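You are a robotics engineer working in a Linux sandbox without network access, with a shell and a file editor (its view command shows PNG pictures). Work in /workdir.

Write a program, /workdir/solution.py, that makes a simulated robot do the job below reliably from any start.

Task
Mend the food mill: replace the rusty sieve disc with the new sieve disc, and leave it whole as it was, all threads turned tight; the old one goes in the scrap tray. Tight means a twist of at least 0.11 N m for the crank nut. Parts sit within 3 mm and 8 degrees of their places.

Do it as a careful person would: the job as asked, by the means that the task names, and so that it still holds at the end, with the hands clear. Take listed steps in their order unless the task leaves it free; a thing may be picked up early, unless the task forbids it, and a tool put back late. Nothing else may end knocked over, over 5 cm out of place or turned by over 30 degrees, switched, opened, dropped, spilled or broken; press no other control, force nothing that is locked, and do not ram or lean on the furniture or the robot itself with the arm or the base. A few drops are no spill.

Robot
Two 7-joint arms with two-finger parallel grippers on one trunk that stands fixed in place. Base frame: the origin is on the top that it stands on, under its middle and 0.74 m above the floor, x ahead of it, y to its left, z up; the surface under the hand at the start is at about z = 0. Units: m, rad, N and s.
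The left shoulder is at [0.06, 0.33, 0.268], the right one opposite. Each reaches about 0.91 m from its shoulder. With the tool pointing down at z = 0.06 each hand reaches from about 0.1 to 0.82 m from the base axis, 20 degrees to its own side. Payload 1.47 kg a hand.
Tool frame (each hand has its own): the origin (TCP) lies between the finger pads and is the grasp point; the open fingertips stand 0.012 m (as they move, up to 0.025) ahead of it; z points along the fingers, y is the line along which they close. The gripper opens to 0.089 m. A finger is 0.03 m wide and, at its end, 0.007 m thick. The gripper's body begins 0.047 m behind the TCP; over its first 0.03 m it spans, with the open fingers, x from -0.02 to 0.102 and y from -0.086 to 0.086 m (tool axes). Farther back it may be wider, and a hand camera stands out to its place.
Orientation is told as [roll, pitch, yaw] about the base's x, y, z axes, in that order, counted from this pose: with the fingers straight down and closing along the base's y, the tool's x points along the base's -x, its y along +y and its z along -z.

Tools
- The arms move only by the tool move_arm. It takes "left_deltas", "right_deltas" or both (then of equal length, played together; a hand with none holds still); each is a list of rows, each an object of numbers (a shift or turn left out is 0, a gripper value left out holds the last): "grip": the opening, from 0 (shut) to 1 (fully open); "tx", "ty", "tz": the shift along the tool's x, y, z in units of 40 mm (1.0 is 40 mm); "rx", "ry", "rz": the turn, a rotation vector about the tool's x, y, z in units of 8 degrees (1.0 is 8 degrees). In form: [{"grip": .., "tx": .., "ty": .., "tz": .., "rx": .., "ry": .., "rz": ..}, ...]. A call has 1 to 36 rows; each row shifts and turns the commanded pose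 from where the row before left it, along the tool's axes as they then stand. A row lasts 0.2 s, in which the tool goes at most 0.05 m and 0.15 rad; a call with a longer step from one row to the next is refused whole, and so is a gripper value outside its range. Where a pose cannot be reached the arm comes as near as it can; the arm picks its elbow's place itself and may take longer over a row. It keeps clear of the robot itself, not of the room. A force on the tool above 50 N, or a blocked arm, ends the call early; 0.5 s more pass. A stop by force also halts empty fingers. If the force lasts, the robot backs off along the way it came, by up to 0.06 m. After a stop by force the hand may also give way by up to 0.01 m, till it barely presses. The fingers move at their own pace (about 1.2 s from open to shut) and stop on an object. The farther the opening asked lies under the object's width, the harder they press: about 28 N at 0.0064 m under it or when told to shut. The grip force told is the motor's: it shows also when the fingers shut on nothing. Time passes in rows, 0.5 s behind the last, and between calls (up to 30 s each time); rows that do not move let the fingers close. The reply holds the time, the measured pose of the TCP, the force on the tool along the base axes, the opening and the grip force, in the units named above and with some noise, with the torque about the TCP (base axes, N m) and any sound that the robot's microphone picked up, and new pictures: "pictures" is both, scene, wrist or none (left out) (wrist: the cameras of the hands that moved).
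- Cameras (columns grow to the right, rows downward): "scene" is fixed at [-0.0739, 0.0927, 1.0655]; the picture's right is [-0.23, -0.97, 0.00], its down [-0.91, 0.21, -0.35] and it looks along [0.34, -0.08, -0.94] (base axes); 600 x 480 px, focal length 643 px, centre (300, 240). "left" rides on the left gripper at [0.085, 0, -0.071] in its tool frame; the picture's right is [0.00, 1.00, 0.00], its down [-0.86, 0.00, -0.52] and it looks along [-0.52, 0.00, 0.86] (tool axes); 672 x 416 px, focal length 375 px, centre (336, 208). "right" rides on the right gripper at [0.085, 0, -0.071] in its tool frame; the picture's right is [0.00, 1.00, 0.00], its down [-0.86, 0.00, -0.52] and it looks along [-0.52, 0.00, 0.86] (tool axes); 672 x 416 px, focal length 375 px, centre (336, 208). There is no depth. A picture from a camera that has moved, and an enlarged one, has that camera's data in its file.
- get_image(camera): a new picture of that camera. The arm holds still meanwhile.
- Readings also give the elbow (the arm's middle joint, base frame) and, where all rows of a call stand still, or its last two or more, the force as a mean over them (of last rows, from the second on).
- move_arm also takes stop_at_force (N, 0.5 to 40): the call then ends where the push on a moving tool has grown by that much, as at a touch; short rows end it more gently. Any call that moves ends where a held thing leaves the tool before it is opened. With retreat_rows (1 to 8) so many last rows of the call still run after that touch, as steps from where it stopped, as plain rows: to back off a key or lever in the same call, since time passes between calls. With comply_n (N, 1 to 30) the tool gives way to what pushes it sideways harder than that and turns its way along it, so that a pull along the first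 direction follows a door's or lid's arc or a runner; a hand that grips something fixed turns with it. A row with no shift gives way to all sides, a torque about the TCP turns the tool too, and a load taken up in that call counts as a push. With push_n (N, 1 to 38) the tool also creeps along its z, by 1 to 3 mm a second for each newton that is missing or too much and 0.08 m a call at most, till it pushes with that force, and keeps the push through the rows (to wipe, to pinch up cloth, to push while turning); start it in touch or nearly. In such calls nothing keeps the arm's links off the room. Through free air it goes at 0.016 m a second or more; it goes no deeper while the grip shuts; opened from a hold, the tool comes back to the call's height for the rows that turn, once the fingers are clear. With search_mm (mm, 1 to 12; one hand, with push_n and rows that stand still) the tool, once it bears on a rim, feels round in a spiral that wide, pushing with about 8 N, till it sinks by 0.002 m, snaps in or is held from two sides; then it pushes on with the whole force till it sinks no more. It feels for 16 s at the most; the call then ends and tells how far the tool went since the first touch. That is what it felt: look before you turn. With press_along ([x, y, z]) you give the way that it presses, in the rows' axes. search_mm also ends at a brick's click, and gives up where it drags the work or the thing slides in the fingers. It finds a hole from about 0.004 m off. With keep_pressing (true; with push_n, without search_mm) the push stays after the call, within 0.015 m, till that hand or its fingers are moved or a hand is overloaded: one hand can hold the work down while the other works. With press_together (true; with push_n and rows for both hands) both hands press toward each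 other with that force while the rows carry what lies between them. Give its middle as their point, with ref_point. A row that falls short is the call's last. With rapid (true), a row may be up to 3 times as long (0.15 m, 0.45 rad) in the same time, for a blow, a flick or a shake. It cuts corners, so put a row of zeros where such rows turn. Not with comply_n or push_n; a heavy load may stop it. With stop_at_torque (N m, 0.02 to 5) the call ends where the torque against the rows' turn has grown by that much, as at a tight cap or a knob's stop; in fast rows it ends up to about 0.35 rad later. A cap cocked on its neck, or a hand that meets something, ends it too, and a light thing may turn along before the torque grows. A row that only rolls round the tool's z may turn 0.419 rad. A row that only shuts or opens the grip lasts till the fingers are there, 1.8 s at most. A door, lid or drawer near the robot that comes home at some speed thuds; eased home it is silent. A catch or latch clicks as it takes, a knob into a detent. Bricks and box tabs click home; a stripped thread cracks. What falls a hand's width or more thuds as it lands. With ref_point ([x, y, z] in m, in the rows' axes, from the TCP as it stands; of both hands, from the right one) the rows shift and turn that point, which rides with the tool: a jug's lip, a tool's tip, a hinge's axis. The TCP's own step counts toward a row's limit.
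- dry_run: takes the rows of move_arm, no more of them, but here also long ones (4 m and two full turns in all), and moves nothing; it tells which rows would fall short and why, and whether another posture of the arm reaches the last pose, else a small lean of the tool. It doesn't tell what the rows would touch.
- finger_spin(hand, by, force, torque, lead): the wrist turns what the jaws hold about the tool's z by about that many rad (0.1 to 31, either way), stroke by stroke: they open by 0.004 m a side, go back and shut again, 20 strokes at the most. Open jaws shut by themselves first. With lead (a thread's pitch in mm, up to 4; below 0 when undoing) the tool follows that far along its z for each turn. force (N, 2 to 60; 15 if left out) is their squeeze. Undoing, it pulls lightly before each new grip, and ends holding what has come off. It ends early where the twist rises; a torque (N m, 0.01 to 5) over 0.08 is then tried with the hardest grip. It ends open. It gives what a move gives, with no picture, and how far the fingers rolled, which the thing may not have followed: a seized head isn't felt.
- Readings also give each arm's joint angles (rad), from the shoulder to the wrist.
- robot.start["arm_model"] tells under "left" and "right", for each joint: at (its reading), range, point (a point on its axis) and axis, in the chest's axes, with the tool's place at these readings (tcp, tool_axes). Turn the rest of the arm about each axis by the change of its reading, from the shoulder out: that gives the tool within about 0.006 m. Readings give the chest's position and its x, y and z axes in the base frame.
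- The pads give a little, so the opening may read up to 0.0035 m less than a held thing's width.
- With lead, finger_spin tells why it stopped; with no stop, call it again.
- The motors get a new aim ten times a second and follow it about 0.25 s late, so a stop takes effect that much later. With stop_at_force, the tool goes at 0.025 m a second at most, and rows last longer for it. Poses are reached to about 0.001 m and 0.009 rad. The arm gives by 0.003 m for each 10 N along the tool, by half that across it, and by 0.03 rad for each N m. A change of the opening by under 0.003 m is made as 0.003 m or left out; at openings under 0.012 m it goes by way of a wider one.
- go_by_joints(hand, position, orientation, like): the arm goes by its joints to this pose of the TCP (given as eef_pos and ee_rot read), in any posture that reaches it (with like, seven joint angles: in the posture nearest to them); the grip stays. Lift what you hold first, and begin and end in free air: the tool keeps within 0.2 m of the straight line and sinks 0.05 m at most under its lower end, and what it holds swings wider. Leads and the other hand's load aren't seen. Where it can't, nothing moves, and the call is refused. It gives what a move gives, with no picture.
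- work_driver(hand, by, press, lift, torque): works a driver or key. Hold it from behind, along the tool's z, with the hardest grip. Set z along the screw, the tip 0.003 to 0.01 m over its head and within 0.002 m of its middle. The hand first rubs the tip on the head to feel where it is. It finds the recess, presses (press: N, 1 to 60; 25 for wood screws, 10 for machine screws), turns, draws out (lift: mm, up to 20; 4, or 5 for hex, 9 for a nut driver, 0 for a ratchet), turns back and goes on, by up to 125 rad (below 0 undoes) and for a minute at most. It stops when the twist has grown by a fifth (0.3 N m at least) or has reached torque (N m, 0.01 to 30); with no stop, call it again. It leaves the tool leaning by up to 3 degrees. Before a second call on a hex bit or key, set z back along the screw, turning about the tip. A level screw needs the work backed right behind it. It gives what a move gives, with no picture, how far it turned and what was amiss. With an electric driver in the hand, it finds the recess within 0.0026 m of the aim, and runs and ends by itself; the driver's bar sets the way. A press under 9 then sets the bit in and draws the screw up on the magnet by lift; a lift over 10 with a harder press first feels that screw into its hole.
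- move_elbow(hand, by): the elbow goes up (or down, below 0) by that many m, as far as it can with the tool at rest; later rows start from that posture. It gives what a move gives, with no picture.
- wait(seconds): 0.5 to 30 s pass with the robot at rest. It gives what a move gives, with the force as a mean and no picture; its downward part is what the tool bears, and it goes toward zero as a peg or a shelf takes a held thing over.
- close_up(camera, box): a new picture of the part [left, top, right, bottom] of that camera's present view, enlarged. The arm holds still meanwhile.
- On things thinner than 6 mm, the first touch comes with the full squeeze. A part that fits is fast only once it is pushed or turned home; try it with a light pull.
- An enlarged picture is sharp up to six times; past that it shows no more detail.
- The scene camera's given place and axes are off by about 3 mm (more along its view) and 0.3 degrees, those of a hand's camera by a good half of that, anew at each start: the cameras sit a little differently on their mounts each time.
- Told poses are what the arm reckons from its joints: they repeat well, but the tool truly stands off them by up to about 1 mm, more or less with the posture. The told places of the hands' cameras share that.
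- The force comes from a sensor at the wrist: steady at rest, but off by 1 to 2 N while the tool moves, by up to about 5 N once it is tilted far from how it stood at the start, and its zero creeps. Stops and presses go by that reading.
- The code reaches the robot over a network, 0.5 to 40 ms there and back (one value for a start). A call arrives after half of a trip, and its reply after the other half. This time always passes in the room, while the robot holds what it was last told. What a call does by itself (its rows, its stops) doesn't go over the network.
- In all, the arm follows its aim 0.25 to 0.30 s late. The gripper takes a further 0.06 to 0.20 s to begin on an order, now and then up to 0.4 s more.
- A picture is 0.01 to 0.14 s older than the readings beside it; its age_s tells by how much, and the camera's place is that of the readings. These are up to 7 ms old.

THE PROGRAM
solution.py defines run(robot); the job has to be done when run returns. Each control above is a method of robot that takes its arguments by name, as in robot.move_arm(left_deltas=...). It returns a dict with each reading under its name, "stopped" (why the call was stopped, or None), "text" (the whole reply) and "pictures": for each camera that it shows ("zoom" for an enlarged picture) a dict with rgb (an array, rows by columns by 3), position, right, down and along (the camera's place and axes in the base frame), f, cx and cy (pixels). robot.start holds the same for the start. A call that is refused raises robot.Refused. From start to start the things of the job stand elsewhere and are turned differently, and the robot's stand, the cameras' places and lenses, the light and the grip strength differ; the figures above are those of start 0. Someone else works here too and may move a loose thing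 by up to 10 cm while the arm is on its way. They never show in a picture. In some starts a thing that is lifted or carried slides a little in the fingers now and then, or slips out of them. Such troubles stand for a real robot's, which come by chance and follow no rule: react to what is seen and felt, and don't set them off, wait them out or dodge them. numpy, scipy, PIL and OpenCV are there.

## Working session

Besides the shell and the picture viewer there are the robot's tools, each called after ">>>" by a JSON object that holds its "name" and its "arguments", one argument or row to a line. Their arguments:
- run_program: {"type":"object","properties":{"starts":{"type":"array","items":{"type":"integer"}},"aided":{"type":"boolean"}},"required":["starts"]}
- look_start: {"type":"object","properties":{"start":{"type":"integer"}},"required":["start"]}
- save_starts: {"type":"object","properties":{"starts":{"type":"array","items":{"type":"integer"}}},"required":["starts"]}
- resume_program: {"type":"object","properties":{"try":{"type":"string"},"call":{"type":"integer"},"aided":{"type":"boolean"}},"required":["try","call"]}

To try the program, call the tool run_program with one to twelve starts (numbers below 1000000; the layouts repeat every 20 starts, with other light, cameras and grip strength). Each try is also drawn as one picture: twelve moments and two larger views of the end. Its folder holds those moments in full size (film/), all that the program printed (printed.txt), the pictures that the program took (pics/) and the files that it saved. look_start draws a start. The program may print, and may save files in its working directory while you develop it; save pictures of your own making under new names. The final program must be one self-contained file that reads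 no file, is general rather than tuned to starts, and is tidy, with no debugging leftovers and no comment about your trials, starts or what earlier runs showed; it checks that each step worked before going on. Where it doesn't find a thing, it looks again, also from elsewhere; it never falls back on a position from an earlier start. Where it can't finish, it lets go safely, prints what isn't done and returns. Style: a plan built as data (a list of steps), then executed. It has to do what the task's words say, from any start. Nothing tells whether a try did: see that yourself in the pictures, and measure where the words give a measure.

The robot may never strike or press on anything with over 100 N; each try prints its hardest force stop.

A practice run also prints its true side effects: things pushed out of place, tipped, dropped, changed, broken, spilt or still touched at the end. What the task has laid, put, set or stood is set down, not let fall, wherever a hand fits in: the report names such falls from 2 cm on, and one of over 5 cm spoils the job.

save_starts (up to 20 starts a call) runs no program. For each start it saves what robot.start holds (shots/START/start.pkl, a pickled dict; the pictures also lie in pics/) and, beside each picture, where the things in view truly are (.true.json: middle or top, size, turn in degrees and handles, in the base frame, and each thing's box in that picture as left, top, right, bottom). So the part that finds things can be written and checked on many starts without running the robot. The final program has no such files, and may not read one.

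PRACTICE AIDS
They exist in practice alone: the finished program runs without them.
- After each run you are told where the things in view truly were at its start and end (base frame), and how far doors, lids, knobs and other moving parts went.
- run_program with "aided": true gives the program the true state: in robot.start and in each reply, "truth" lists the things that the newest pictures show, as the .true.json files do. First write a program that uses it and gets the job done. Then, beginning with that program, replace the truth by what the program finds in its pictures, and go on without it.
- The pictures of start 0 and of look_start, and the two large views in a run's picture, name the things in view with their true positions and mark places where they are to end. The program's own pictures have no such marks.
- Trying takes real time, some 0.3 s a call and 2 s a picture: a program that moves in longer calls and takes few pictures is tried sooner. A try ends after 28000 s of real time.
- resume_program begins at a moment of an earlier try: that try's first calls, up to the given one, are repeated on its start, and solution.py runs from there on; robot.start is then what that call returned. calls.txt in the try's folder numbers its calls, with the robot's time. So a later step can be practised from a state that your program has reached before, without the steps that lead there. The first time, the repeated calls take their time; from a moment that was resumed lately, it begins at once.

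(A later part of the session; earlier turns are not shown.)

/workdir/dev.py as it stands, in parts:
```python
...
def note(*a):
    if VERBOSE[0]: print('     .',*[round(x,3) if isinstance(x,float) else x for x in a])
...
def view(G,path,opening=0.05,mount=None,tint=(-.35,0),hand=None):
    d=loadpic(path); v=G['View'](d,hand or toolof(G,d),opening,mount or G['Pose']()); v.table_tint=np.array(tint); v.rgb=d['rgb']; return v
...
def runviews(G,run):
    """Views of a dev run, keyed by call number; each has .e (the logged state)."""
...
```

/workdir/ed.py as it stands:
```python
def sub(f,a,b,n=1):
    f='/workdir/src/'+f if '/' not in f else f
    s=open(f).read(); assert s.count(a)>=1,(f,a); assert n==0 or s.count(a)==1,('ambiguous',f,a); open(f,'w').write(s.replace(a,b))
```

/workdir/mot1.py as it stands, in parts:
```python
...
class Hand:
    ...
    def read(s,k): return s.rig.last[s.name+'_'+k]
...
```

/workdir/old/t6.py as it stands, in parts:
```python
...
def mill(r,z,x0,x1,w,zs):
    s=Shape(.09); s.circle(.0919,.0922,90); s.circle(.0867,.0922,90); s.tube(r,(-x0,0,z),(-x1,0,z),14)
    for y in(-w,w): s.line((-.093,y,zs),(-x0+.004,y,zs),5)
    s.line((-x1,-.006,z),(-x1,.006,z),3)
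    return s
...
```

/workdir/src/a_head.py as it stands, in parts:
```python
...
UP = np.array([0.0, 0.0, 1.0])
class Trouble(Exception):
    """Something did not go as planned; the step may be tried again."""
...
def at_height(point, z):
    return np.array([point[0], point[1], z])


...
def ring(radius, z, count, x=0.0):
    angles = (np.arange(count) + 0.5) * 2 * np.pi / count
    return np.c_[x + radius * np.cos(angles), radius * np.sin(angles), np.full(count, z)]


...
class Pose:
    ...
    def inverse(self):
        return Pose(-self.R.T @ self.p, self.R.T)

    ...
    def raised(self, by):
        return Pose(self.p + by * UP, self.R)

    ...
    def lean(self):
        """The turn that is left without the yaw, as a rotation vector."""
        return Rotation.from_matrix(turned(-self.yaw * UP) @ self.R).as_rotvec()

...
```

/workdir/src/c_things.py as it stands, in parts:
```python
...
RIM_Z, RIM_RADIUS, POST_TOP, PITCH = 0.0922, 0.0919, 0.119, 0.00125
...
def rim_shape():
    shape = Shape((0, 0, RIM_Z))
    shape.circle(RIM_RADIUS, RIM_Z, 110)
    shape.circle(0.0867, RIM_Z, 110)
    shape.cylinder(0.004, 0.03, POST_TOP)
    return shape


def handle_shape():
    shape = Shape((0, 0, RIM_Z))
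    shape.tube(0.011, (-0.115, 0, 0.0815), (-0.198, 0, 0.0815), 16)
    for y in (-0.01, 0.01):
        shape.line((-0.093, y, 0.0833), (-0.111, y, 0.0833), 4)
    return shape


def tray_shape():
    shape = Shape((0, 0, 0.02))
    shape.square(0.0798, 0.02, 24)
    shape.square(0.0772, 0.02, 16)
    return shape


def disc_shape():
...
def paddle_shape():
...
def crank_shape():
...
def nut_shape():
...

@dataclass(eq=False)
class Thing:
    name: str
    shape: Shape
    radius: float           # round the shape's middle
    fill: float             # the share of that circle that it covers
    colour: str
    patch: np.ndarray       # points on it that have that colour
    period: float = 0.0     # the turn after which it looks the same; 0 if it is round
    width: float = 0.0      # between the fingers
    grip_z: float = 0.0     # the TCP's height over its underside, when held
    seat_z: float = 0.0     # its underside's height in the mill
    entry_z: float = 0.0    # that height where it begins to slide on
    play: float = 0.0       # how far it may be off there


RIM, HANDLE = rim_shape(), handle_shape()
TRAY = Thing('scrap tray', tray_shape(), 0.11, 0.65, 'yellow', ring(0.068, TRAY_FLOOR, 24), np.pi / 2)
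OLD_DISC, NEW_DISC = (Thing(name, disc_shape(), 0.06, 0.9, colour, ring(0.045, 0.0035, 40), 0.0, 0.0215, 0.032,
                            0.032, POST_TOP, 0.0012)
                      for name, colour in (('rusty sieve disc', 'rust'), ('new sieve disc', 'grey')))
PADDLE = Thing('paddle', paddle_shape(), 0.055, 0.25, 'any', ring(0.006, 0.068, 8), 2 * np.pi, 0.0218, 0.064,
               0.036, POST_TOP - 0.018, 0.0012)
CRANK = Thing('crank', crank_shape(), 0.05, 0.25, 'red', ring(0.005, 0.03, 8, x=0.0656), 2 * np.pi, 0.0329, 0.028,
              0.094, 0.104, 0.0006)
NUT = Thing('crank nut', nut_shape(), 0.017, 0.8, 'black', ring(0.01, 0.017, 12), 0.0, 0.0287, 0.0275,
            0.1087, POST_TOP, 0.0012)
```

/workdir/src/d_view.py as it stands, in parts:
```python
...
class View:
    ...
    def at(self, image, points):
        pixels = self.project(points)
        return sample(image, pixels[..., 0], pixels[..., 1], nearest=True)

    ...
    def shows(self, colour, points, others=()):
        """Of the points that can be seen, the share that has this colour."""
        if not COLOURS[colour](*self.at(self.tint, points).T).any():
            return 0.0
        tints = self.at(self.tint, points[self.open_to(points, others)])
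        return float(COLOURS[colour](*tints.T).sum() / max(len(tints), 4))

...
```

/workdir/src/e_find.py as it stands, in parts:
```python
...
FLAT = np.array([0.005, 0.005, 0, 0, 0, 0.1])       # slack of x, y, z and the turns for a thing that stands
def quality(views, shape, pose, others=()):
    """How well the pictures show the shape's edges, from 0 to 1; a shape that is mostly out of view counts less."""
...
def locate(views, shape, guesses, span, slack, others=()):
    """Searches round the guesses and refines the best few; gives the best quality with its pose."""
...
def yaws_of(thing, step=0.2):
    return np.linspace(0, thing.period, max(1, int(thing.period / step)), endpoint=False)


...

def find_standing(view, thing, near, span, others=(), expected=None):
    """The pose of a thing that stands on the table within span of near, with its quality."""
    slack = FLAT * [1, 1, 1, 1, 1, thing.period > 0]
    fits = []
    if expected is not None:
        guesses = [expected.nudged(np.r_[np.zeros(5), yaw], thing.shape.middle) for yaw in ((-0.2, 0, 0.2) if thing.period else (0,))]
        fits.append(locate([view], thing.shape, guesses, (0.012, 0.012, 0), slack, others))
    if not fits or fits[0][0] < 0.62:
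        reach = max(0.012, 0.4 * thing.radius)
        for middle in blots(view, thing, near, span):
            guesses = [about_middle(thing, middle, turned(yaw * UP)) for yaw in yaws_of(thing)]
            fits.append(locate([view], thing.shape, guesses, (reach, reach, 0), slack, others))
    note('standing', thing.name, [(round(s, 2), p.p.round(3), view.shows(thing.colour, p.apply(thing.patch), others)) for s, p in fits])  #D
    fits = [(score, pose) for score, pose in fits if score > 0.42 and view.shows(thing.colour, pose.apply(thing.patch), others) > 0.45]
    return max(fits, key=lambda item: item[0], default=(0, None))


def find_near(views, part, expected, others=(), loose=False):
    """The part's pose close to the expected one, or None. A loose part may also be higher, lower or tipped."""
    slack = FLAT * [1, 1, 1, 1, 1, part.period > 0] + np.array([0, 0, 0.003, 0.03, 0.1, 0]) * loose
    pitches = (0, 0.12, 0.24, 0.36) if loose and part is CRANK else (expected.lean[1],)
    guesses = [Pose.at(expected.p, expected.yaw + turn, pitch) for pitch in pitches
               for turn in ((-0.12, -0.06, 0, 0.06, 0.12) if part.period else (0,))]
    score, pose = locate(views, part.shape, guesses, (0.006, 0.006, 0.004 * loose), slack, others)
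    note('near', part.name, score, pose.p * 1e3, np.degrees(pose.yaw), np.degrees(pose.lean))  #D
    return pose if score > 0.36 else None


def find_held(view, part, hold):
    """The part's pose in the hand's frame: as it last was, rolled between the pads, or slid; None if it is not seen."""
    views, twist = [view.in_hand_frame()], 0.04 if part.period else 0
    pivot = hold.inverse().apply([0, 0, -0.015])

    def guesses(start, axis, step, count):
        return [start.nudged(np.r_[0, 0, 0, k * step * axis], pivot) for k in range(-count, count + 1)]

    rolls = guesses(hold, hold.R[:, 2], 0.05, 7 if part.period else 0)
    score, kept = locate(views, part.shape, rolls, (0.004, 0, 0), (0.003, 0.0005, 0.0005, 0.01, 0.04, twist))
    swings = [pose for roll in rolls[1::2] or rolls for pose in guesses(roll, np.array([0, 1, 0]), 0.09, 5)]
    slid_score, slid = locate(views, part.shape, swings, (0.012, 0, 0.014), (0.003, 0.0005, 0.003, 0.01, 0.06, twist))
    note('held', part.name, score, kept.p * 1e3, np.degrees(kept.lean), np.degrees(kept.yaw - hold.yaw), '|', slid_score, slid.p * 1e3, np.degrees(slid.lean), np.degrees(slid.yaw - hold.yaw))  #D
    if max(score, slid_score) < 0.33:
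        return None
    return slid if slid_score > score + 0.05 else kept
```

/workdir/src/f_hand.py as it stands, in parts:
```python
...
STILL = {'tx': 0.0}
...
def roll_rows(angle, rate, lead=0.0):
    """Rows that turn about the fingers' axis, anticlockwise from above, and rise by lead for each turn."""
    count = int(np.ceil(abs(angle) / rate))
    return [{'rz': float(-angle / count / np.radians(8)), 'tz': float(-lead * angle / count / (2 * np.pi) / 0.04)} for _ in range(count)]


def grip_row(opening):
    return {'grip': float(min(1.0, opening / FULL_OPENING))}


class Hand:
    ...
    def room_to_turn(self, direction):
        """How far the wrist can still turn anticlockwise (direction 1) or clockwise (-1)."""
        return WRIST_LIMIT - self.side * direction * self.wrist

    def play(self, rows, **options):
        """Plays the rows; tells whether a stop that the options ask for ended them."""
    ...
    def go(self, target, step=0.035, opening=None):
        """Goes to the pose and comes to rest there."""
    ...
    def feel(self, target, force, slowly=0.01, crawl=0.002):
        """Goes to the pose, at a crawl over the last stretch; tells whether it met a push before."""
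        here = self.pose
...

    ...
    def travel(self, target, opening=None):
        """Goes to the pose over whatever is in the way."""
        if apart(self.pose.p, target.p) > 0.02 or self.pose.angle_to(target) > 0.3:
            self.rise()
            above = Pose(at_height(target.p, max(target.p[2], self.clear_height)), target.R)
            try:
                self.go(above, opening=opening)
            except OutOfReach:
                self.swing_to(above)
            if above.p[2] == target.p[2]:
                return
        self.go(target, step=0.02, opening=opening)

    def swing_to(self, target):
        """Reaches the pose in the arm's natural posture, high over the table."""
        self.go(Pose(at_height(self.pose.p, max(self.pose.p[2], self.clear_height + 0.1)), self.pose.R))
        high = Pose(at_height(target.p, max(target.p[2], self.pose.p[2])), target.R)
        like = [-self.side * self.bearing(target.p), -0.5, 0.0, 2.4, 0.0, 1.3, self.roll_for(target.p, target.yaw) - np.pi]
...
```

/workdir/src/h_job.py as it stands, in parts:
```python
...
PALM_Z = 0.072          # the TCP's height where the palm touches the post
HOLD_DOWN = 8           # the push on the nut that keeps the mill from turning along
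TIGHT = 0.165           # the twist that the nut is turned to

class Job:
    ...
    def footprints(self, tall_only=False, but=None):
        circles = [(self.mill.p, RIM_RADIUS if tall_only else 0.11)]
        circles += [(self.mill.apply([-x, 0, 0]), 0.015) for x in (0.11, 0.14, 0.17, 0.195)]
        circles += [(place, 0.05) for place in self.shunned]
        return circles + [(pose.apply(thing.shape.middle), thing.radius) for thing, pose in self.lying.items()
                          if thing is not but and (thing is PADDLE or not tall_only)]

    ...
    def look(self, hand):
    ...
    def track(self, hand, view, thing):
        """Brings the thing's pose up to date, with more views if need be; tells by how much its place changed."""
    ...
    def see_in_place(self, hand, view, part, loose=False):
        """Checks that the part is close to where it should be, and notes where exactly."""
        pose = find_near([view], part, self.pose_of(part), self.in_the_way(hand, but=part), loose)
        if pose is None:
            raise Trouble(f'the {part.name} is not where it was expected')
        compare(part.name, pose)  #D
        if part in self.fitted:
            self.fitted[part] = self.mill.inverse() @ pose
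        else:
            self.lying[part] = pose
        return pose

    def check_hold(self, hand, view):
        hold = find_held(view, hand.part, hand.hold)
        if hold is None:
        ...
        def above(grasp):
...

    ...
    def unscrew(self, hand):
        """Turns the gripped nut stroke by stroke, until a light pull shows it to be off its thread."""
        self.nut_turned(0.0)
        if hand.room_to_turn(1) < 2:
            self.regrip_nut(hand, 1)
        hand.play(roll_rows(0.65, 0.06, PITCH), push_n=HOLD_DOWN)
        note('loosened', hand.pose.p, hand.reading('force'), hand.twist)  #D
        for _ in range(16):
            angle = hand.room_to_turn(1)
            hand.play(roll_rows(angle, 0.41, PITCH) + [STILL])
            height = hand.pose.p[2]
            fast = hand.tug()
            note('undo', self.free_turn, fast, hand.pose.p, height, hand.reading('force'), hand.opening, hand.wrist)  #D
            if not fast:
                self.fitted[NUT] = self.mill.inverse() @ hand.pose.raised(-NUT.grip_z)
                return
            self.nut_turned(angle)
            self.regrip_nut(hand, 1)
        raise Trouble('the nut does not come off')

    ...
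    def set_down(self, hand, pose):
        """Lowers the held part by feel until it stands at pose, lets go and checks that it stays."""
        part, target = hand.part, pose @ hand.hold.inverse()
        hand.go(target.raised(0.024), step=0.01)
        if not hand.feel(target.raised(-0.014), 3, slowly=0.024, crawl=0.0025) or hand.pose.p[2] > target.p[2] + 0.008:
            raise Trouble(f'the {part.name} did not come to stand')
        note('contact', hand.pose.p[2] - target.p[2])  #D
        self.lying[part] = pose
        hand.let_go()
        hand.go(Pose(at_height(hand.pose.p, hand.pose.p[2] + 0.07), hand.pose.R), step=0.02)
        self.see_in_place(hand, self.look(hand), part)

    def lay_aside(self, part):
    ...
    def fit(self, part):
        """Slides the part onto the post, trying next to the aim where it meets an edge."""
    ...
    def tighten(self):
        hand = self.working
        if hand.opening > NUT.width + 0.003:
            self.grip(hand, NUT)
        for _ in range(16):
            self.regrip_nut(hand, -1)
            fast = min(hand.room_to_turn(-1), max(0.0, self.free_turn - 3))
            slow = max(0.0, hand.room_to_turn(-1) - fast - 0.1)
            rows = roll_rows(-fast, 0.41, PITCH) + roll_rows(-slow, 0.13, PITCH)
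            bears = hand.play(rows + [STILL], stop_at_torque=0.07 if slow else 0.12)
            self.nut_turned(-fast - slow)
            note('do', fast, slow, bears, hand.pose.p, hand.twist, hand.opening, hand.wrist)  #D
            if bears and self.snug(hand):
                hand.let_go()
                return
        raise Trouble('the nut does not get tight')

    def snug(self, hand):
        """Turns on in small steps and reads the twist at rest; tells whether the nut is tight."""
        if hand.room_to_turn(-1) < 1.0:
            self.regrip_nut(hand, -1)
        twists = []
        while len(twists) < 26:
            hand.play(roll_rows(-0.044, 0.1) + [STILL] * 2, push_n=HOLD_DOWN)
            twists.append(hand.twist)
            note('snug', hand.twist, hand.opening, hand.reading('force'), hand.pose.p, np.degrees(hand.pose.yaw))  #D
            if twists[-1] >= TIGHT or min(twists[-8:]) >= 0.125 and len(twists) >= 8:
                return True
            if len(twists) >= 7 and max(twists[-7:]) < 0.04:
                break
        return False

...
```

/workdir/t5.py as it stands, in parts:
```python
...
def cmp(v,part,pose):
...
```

View /workdir/a.png

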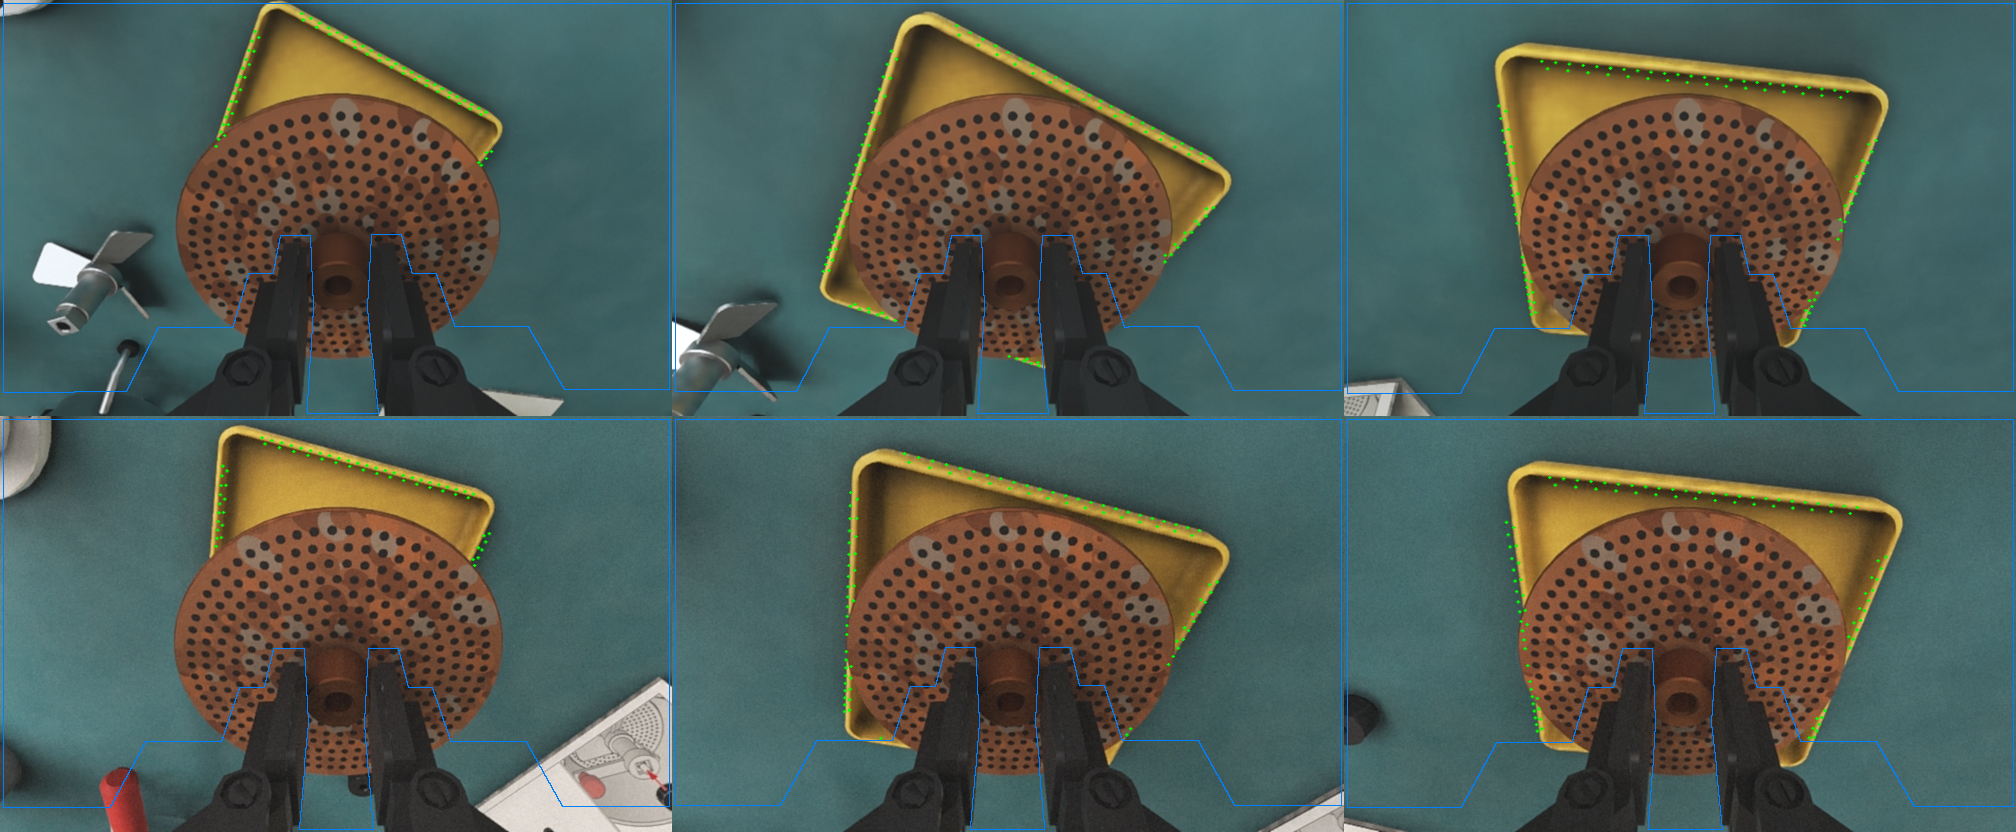

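```bash
cd /workdir && python3 - <<'E'
from ed import sub
s=open('src/c_things.py').read(); i=s.index('@dataclass(eq=False)')
s=s[:i]+'''@dataclass(eq=False)
class Thing:
    name: str
    shape: Shape
    radius: float           # round the shape's middle
    fill: float             # the share of that circle that it covers
    colour: str
    patch: np.ndarray       # points on it that have that colour
    least: float = 0.42     # the quality from which on a fit counts
    period: float = 0.0     # the turn after which it looks the same; 0 if it is round
    width: float = 0.0      # between the fingers
    grip_z: float = 0.0     # the TCP's height over its underside, when held
    seat_z: float = 0.0     # its underside's height in the mill
    entry_z: float = POST_TOP   # that height where it begins to slide on
    play: float = 0.0012    # how far it may be off there


RIM, HANDLE = rim_shape(), handle_shape()
TRAY = Thing('scrap tray', tray_shape(), 0.11, 0.65, 'yellow', tray_shape().points[::2] * [0.99, 0.99, 1], 0.5, np.pi / 2)
OLD_DISC, NEW_DISC = (Thing(name, disc_shape(), 0.06, 0.9, colour, ring(0.045, 0.0035, 40), least,
                            width=0.0215, grip_z=0.032, seat_z=0.032)
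                      for name, colour, least in (('rusty sieve disc', 'rust', 0.38), ('new sieve disc', 'grey', 0.5)))
PADDLE = Thing('paddle', paddle_shape(), 0.055, 0.25, 'any', ring(0.006, 0.068, 8), 0.42, 2 * np.pi,
               width=0.0218, grip_z=0.064, seat_z=0.036, entry_z=POST_TOP - 0.018)
CRANK = Thing('crank', crank_shape(), 0.05, 0.25, 'red', ring(0.005, 0.03, 8, x=0.0656), 0.52, 2 * np.pi,
              width=0.0329, grip_z=0.028, seat_z=0.094, entry_z=0.104, play=0.0006)
NUT = Thing('crank nut', nut_shape(), 0.017, 0.8, 'black', ring(0.01, 0.017, 12), 0.4,
            width=0.0287, grip_z=0.0275, seat_z=0.1087)


'''
open('src/c_things.py','w').write(s)
sub('e_find.py',"if score > 0.42 and view.shows(","if score > thing.least and view.shows(")
s=open('src/e_find.py').read(); i=s.index('def find_near'); j=s.index('def find_held')
s=s[:i]+'''def find_near(views, part, expected, others=(), loose=False):
    """The part's pose at about the expected place, or None. A loose part may also be higher, lower or tipped."""
    slack = FLAT * [1, 1, 1, 1, 1, part.period > 0] + np.array([0, 0, 0.003, 0.03, 0.1, 0]) * loose
    pitches = (0, 0.12, 0.24, 0.36) if loose and part is CRANK else (expected.lean[1],)
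    fits = []
    for turns in (np.arange(-2, 3) * 0.06, yaws_of(part, 0.1)) if part.period else ([0.0],):
        if not fits or fits[0][0] < part.least + 0.1:
            guesses = [Pose.at(expected.p, expected.yaw + turn, pitch) for pitch in pitches for turn in turns]
            fits.append(locate(views, part.shape, guesses, (0.006, 0.006, 0.004 * loose), slack, others))
    score, pose = max(fits, key=lambda fit: fit[0])
    note('near', part.name, score, pose.p * 1e3, np.degrees(pose.yaw), np.degrees(pose.lean), len(fits))  #D
    return pose if score > part.least else None


'''+s[j:]
open('src/e_find.py','w').write(s)
sub('e_find.py',"if max(score, slid_score) < 0.33:","if max(score, slid_score) < part.least:")
sub('h_job.py',"""        if part in self.fitted:
            self.fitted[part] = self.mill.inverse() @ pose
        else:
            self.lying[part] = pose
        return pose
""","""        if part in self.fitted:
            self.fitted[part] = self.mill.inverse() @ pose
        else:
            self.lying[part] = pose
        if part is CRANK and part in self.fitted:       # the paddle turns with it
            self.fitted[PADDLE] = Pose.at(PADDLE.seat_z * UP, self.fitted[CRANK].yaw + self.seats[PADDLE].yaw - self.seats[CRANK].yaw)
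        return pose
""")
sub('h_job.py',"hand.play(roll_rows(0.65, 0.06, PITCH), push_n=HOLD_DOWN)","hand.play([HOLD_DOWN] + roll_rows(1.4, 0.06, PITCH) + [EASE_OFF])")
sub('h_job.py',"        if hand.room_to_turn(1) < 2:\n","        if hand.room_to_turn(1) < 2.5:\n")
sub('h_job.py',"HOLD_DOWN = 8           # the push on the nut that keeps the mill from turning along\n","HOLD_DOWN, EASE_OFF = {'tz': 0.03}, {'tz': -0.03}   # a push on the nut keeps the mill from turning along\n")
sub('h_job.py',"hand.play(roll_rows(-0.044, 0.1) + [STILL] * 2, push_n=HOLD_DOWN)","hand.play(([] if twists else [HOLD_DOWN]) + roll_rows(-0.044, 0.1) + [STILL] * 2)")
sub('h_job.py',"self.free_turn - 3)","self.free_turn - 2.3)")
# tolerant set-down
sub('h_job.py',"or hand.pose.p[2] > target.p[2] + 0.008:","or hand.pose.p[2] > target.p[2] + 0.016:")
sub('h_job.py',"""        hand.go(Pose(at_height(hand.pose.p, hand.pose.p[2] + 0.07), hand.pose.R), step=0.02)
        self.see_in_place(hand, self.look(hand), part)
""","""        hand.go(hand.pose.raised(0.07), step=0.02)
        self.track(hand, self.look(hand), part)
""")
sub('e_find.py',"def find_standing(view, thing, near, span, others=(), expected=None):\n    \"\"\"The pose of a thing that stands on the table within span of near, with its quality.\"\"\"","def find_standing(view, thing, near, span, others=(), expected=None):\n    \"\"\"The quality and the pose of a thing that stands where it is expected, or on the table within span of near.\"\"\"")
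sub('e_find.py',"    if not fits or fits[0][0] < 0.62:","    if not fits or fits[0][0] < thing.least + 0.15:")
sub('h_job.py',"circles += [(place, 0.05) for place in self.shunned]","circles += [(place, 0.02) for place in self.shunned if not tall_only]")
sub('f_hand.py',"""            if above.p[2] == target.p[2]:
                return
        self.go(target, step=0.02, opening=opening)
""","""            if above.p[2] == target.p[2]:
                return
        elif opening is not None:
            self.play([grip_row(opening)])
        if target.p[2] < min(self.pose.p[2] - 0.01, self.clear_height) and self.feel(target, 6, slowly=0.001):
            raise Trouble(f'the {self.name} hand met something on its way down')
        self.go(target, step=0.02)
""")
E
python3 build.py
cat > t4.py <<'E'
from t5 import *
V=runviews(G,'017_start0')
for n in (62,66):
    v=V(n); t=time.time(); o=[(p.shape,v.mill@q) for p,q in v.fitted.items() if p is not CRANK]+[(RIM,v.mill)]; p=find_near([v],CRANK,v.mill@v.fitted[CRANK],o,True); print(cmp(v,CRANK,p),time.time()-t)
for r,ns in (('017_start3',(115,117,131)),('017_start1',(115,117,131))):
  V=runviews(G,r)
  for n in ns:
    v=V(n); o=[(OLD_DISC.shape,v.hand_pose@v.hold)]; find_standing(v,TRAY,v.lying[TRAY].p,.16,o,v.lying[TRAY])
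  for n in V.ns[:4]: find_standing(V(n),TRAY,np.array([.32,0,0]),.6)
E
python3 t4.py | cut -c1-250
```

```text
1575 lines
     . near crank 0.772 [218.3746 -38.6263  97.8511] -36.054 [ 0.1643 12.2856 -0.    ] 2
(array([0.3, 2. , 1.5]), 0.9, 12.3, 14) 1.808868408203125
     . near crank 0.779 [218.1837 -38.8672  97.2379] -35.919 [ 0.1491 12.6714 -0.    ] 2
(array([0.2, 1.8, 0.7]), 1.1, 12.7, 14) 1.700427770614624
     . standing scrap tray [(0.71, array([0.298, 0.273, 0.   ]), 0.9714285714285714)]
     . standing scrap tray [(0.8, array([0.299, 0.271, 0.   ]), 0.9615384615384616)]
     . standing scrap tray [(0.84, array([0.296, 0.271, 0.   ]), 0.9565217391304348)]
     . standing scrap tray [(0.92, array([0.3  , 0.271, 0.   ]), 0.8375), (0.36, array([0.553, 0.032, 0.   ]), 0.0)]
     . standing scrap tray [(0.92, array([0.3  , 0.268, 0.   ]), 0.8125), (0.41, array([0.552, 0.028, 0.   ]), 0.0)]
     . standing scrap tray [(0.34, array([0.549, 0.03 , 0.   ]), 0.0), (0.51, array([ 0.622, -0.246,  0.   ]), 0.0), (0.46, array([ 0.232, -0.058,  0.   ]), 0.0), (0.16, array([ 0.294, -0.32 ,  0.   ]), 0.0)]
     . standing scrap tray [(0.33, array([ 0.237, -0.084,  0.   ]), 0.0), (0.34, array([0.55 , 0.022, 0.   ]), 0.0), (0.19, array([ 0.279, -0.373,  0.   ]), 0.0)]
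     . standing scrap tray [(0.76, array([0.3  , 0.272, 0.   ]), 1.0)]
     . standing scrap tray [(0.8, array([0.301, 0.272, 0.   ]), 0.9545454545454546)]
     . standing scrap tray [(0.85, array([0.303, 0.269, 0.   ]), 0.9545454545454546)]
     . standing scrap tray [(0.92, array([0.304, 0.268, 0.   ]), 0.8375)]
     . standing scrap tray [(0.93, array([0.304, 0.268, 0.   ]), 0.875)]
     . standing scrap tray [(0.57, array([ 0.21 , -0.041,  0.   ]), 0.0), (0.49, array([ 0.537, -0.107,  0.   ]), 0.0), (0.16, array([ 0.308, -0.251,  0.   ]), 0.0)]
     . standing scrap tray [(0.46, array([ 0.179, -0.075,  0.   ]), 0.0), (0.3, array([0.603, 0.087, 0.   ]), 0.0), (0.36, array([ 0.535, -0.103,  0.   ]), 0.0), (0.16, array([ 0.3  , -0.262,  0.   ]), 0.0)]
```

```bash
cd /workdir && ls && wc -l src/*
```

```text
a.png
aided1.py
b.png
build.py
dev.py
devhooks.py
ed.py
m0.png
m1.png
m2l.pkl
m2left.pkl
m2r.pkl
m2right.pkl
m9r.pkl
mj2.pkl
mj9.pkl
mont.py
mot1.py
old
pics
runs
shots
solution.py
src
start0
t1.py
t2.py
t3.py
t4.py
t5.py
   92 src/a_head.py
   71 src/b_shape.py
  123 src/c_things.py
  162 src/d_view.py
  195 src/e_find.py
  242 src/f_hand.py
   32 src/g_table.py
  534 src/h_job.py
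   52 src/i_plan.py
 1503 total
```

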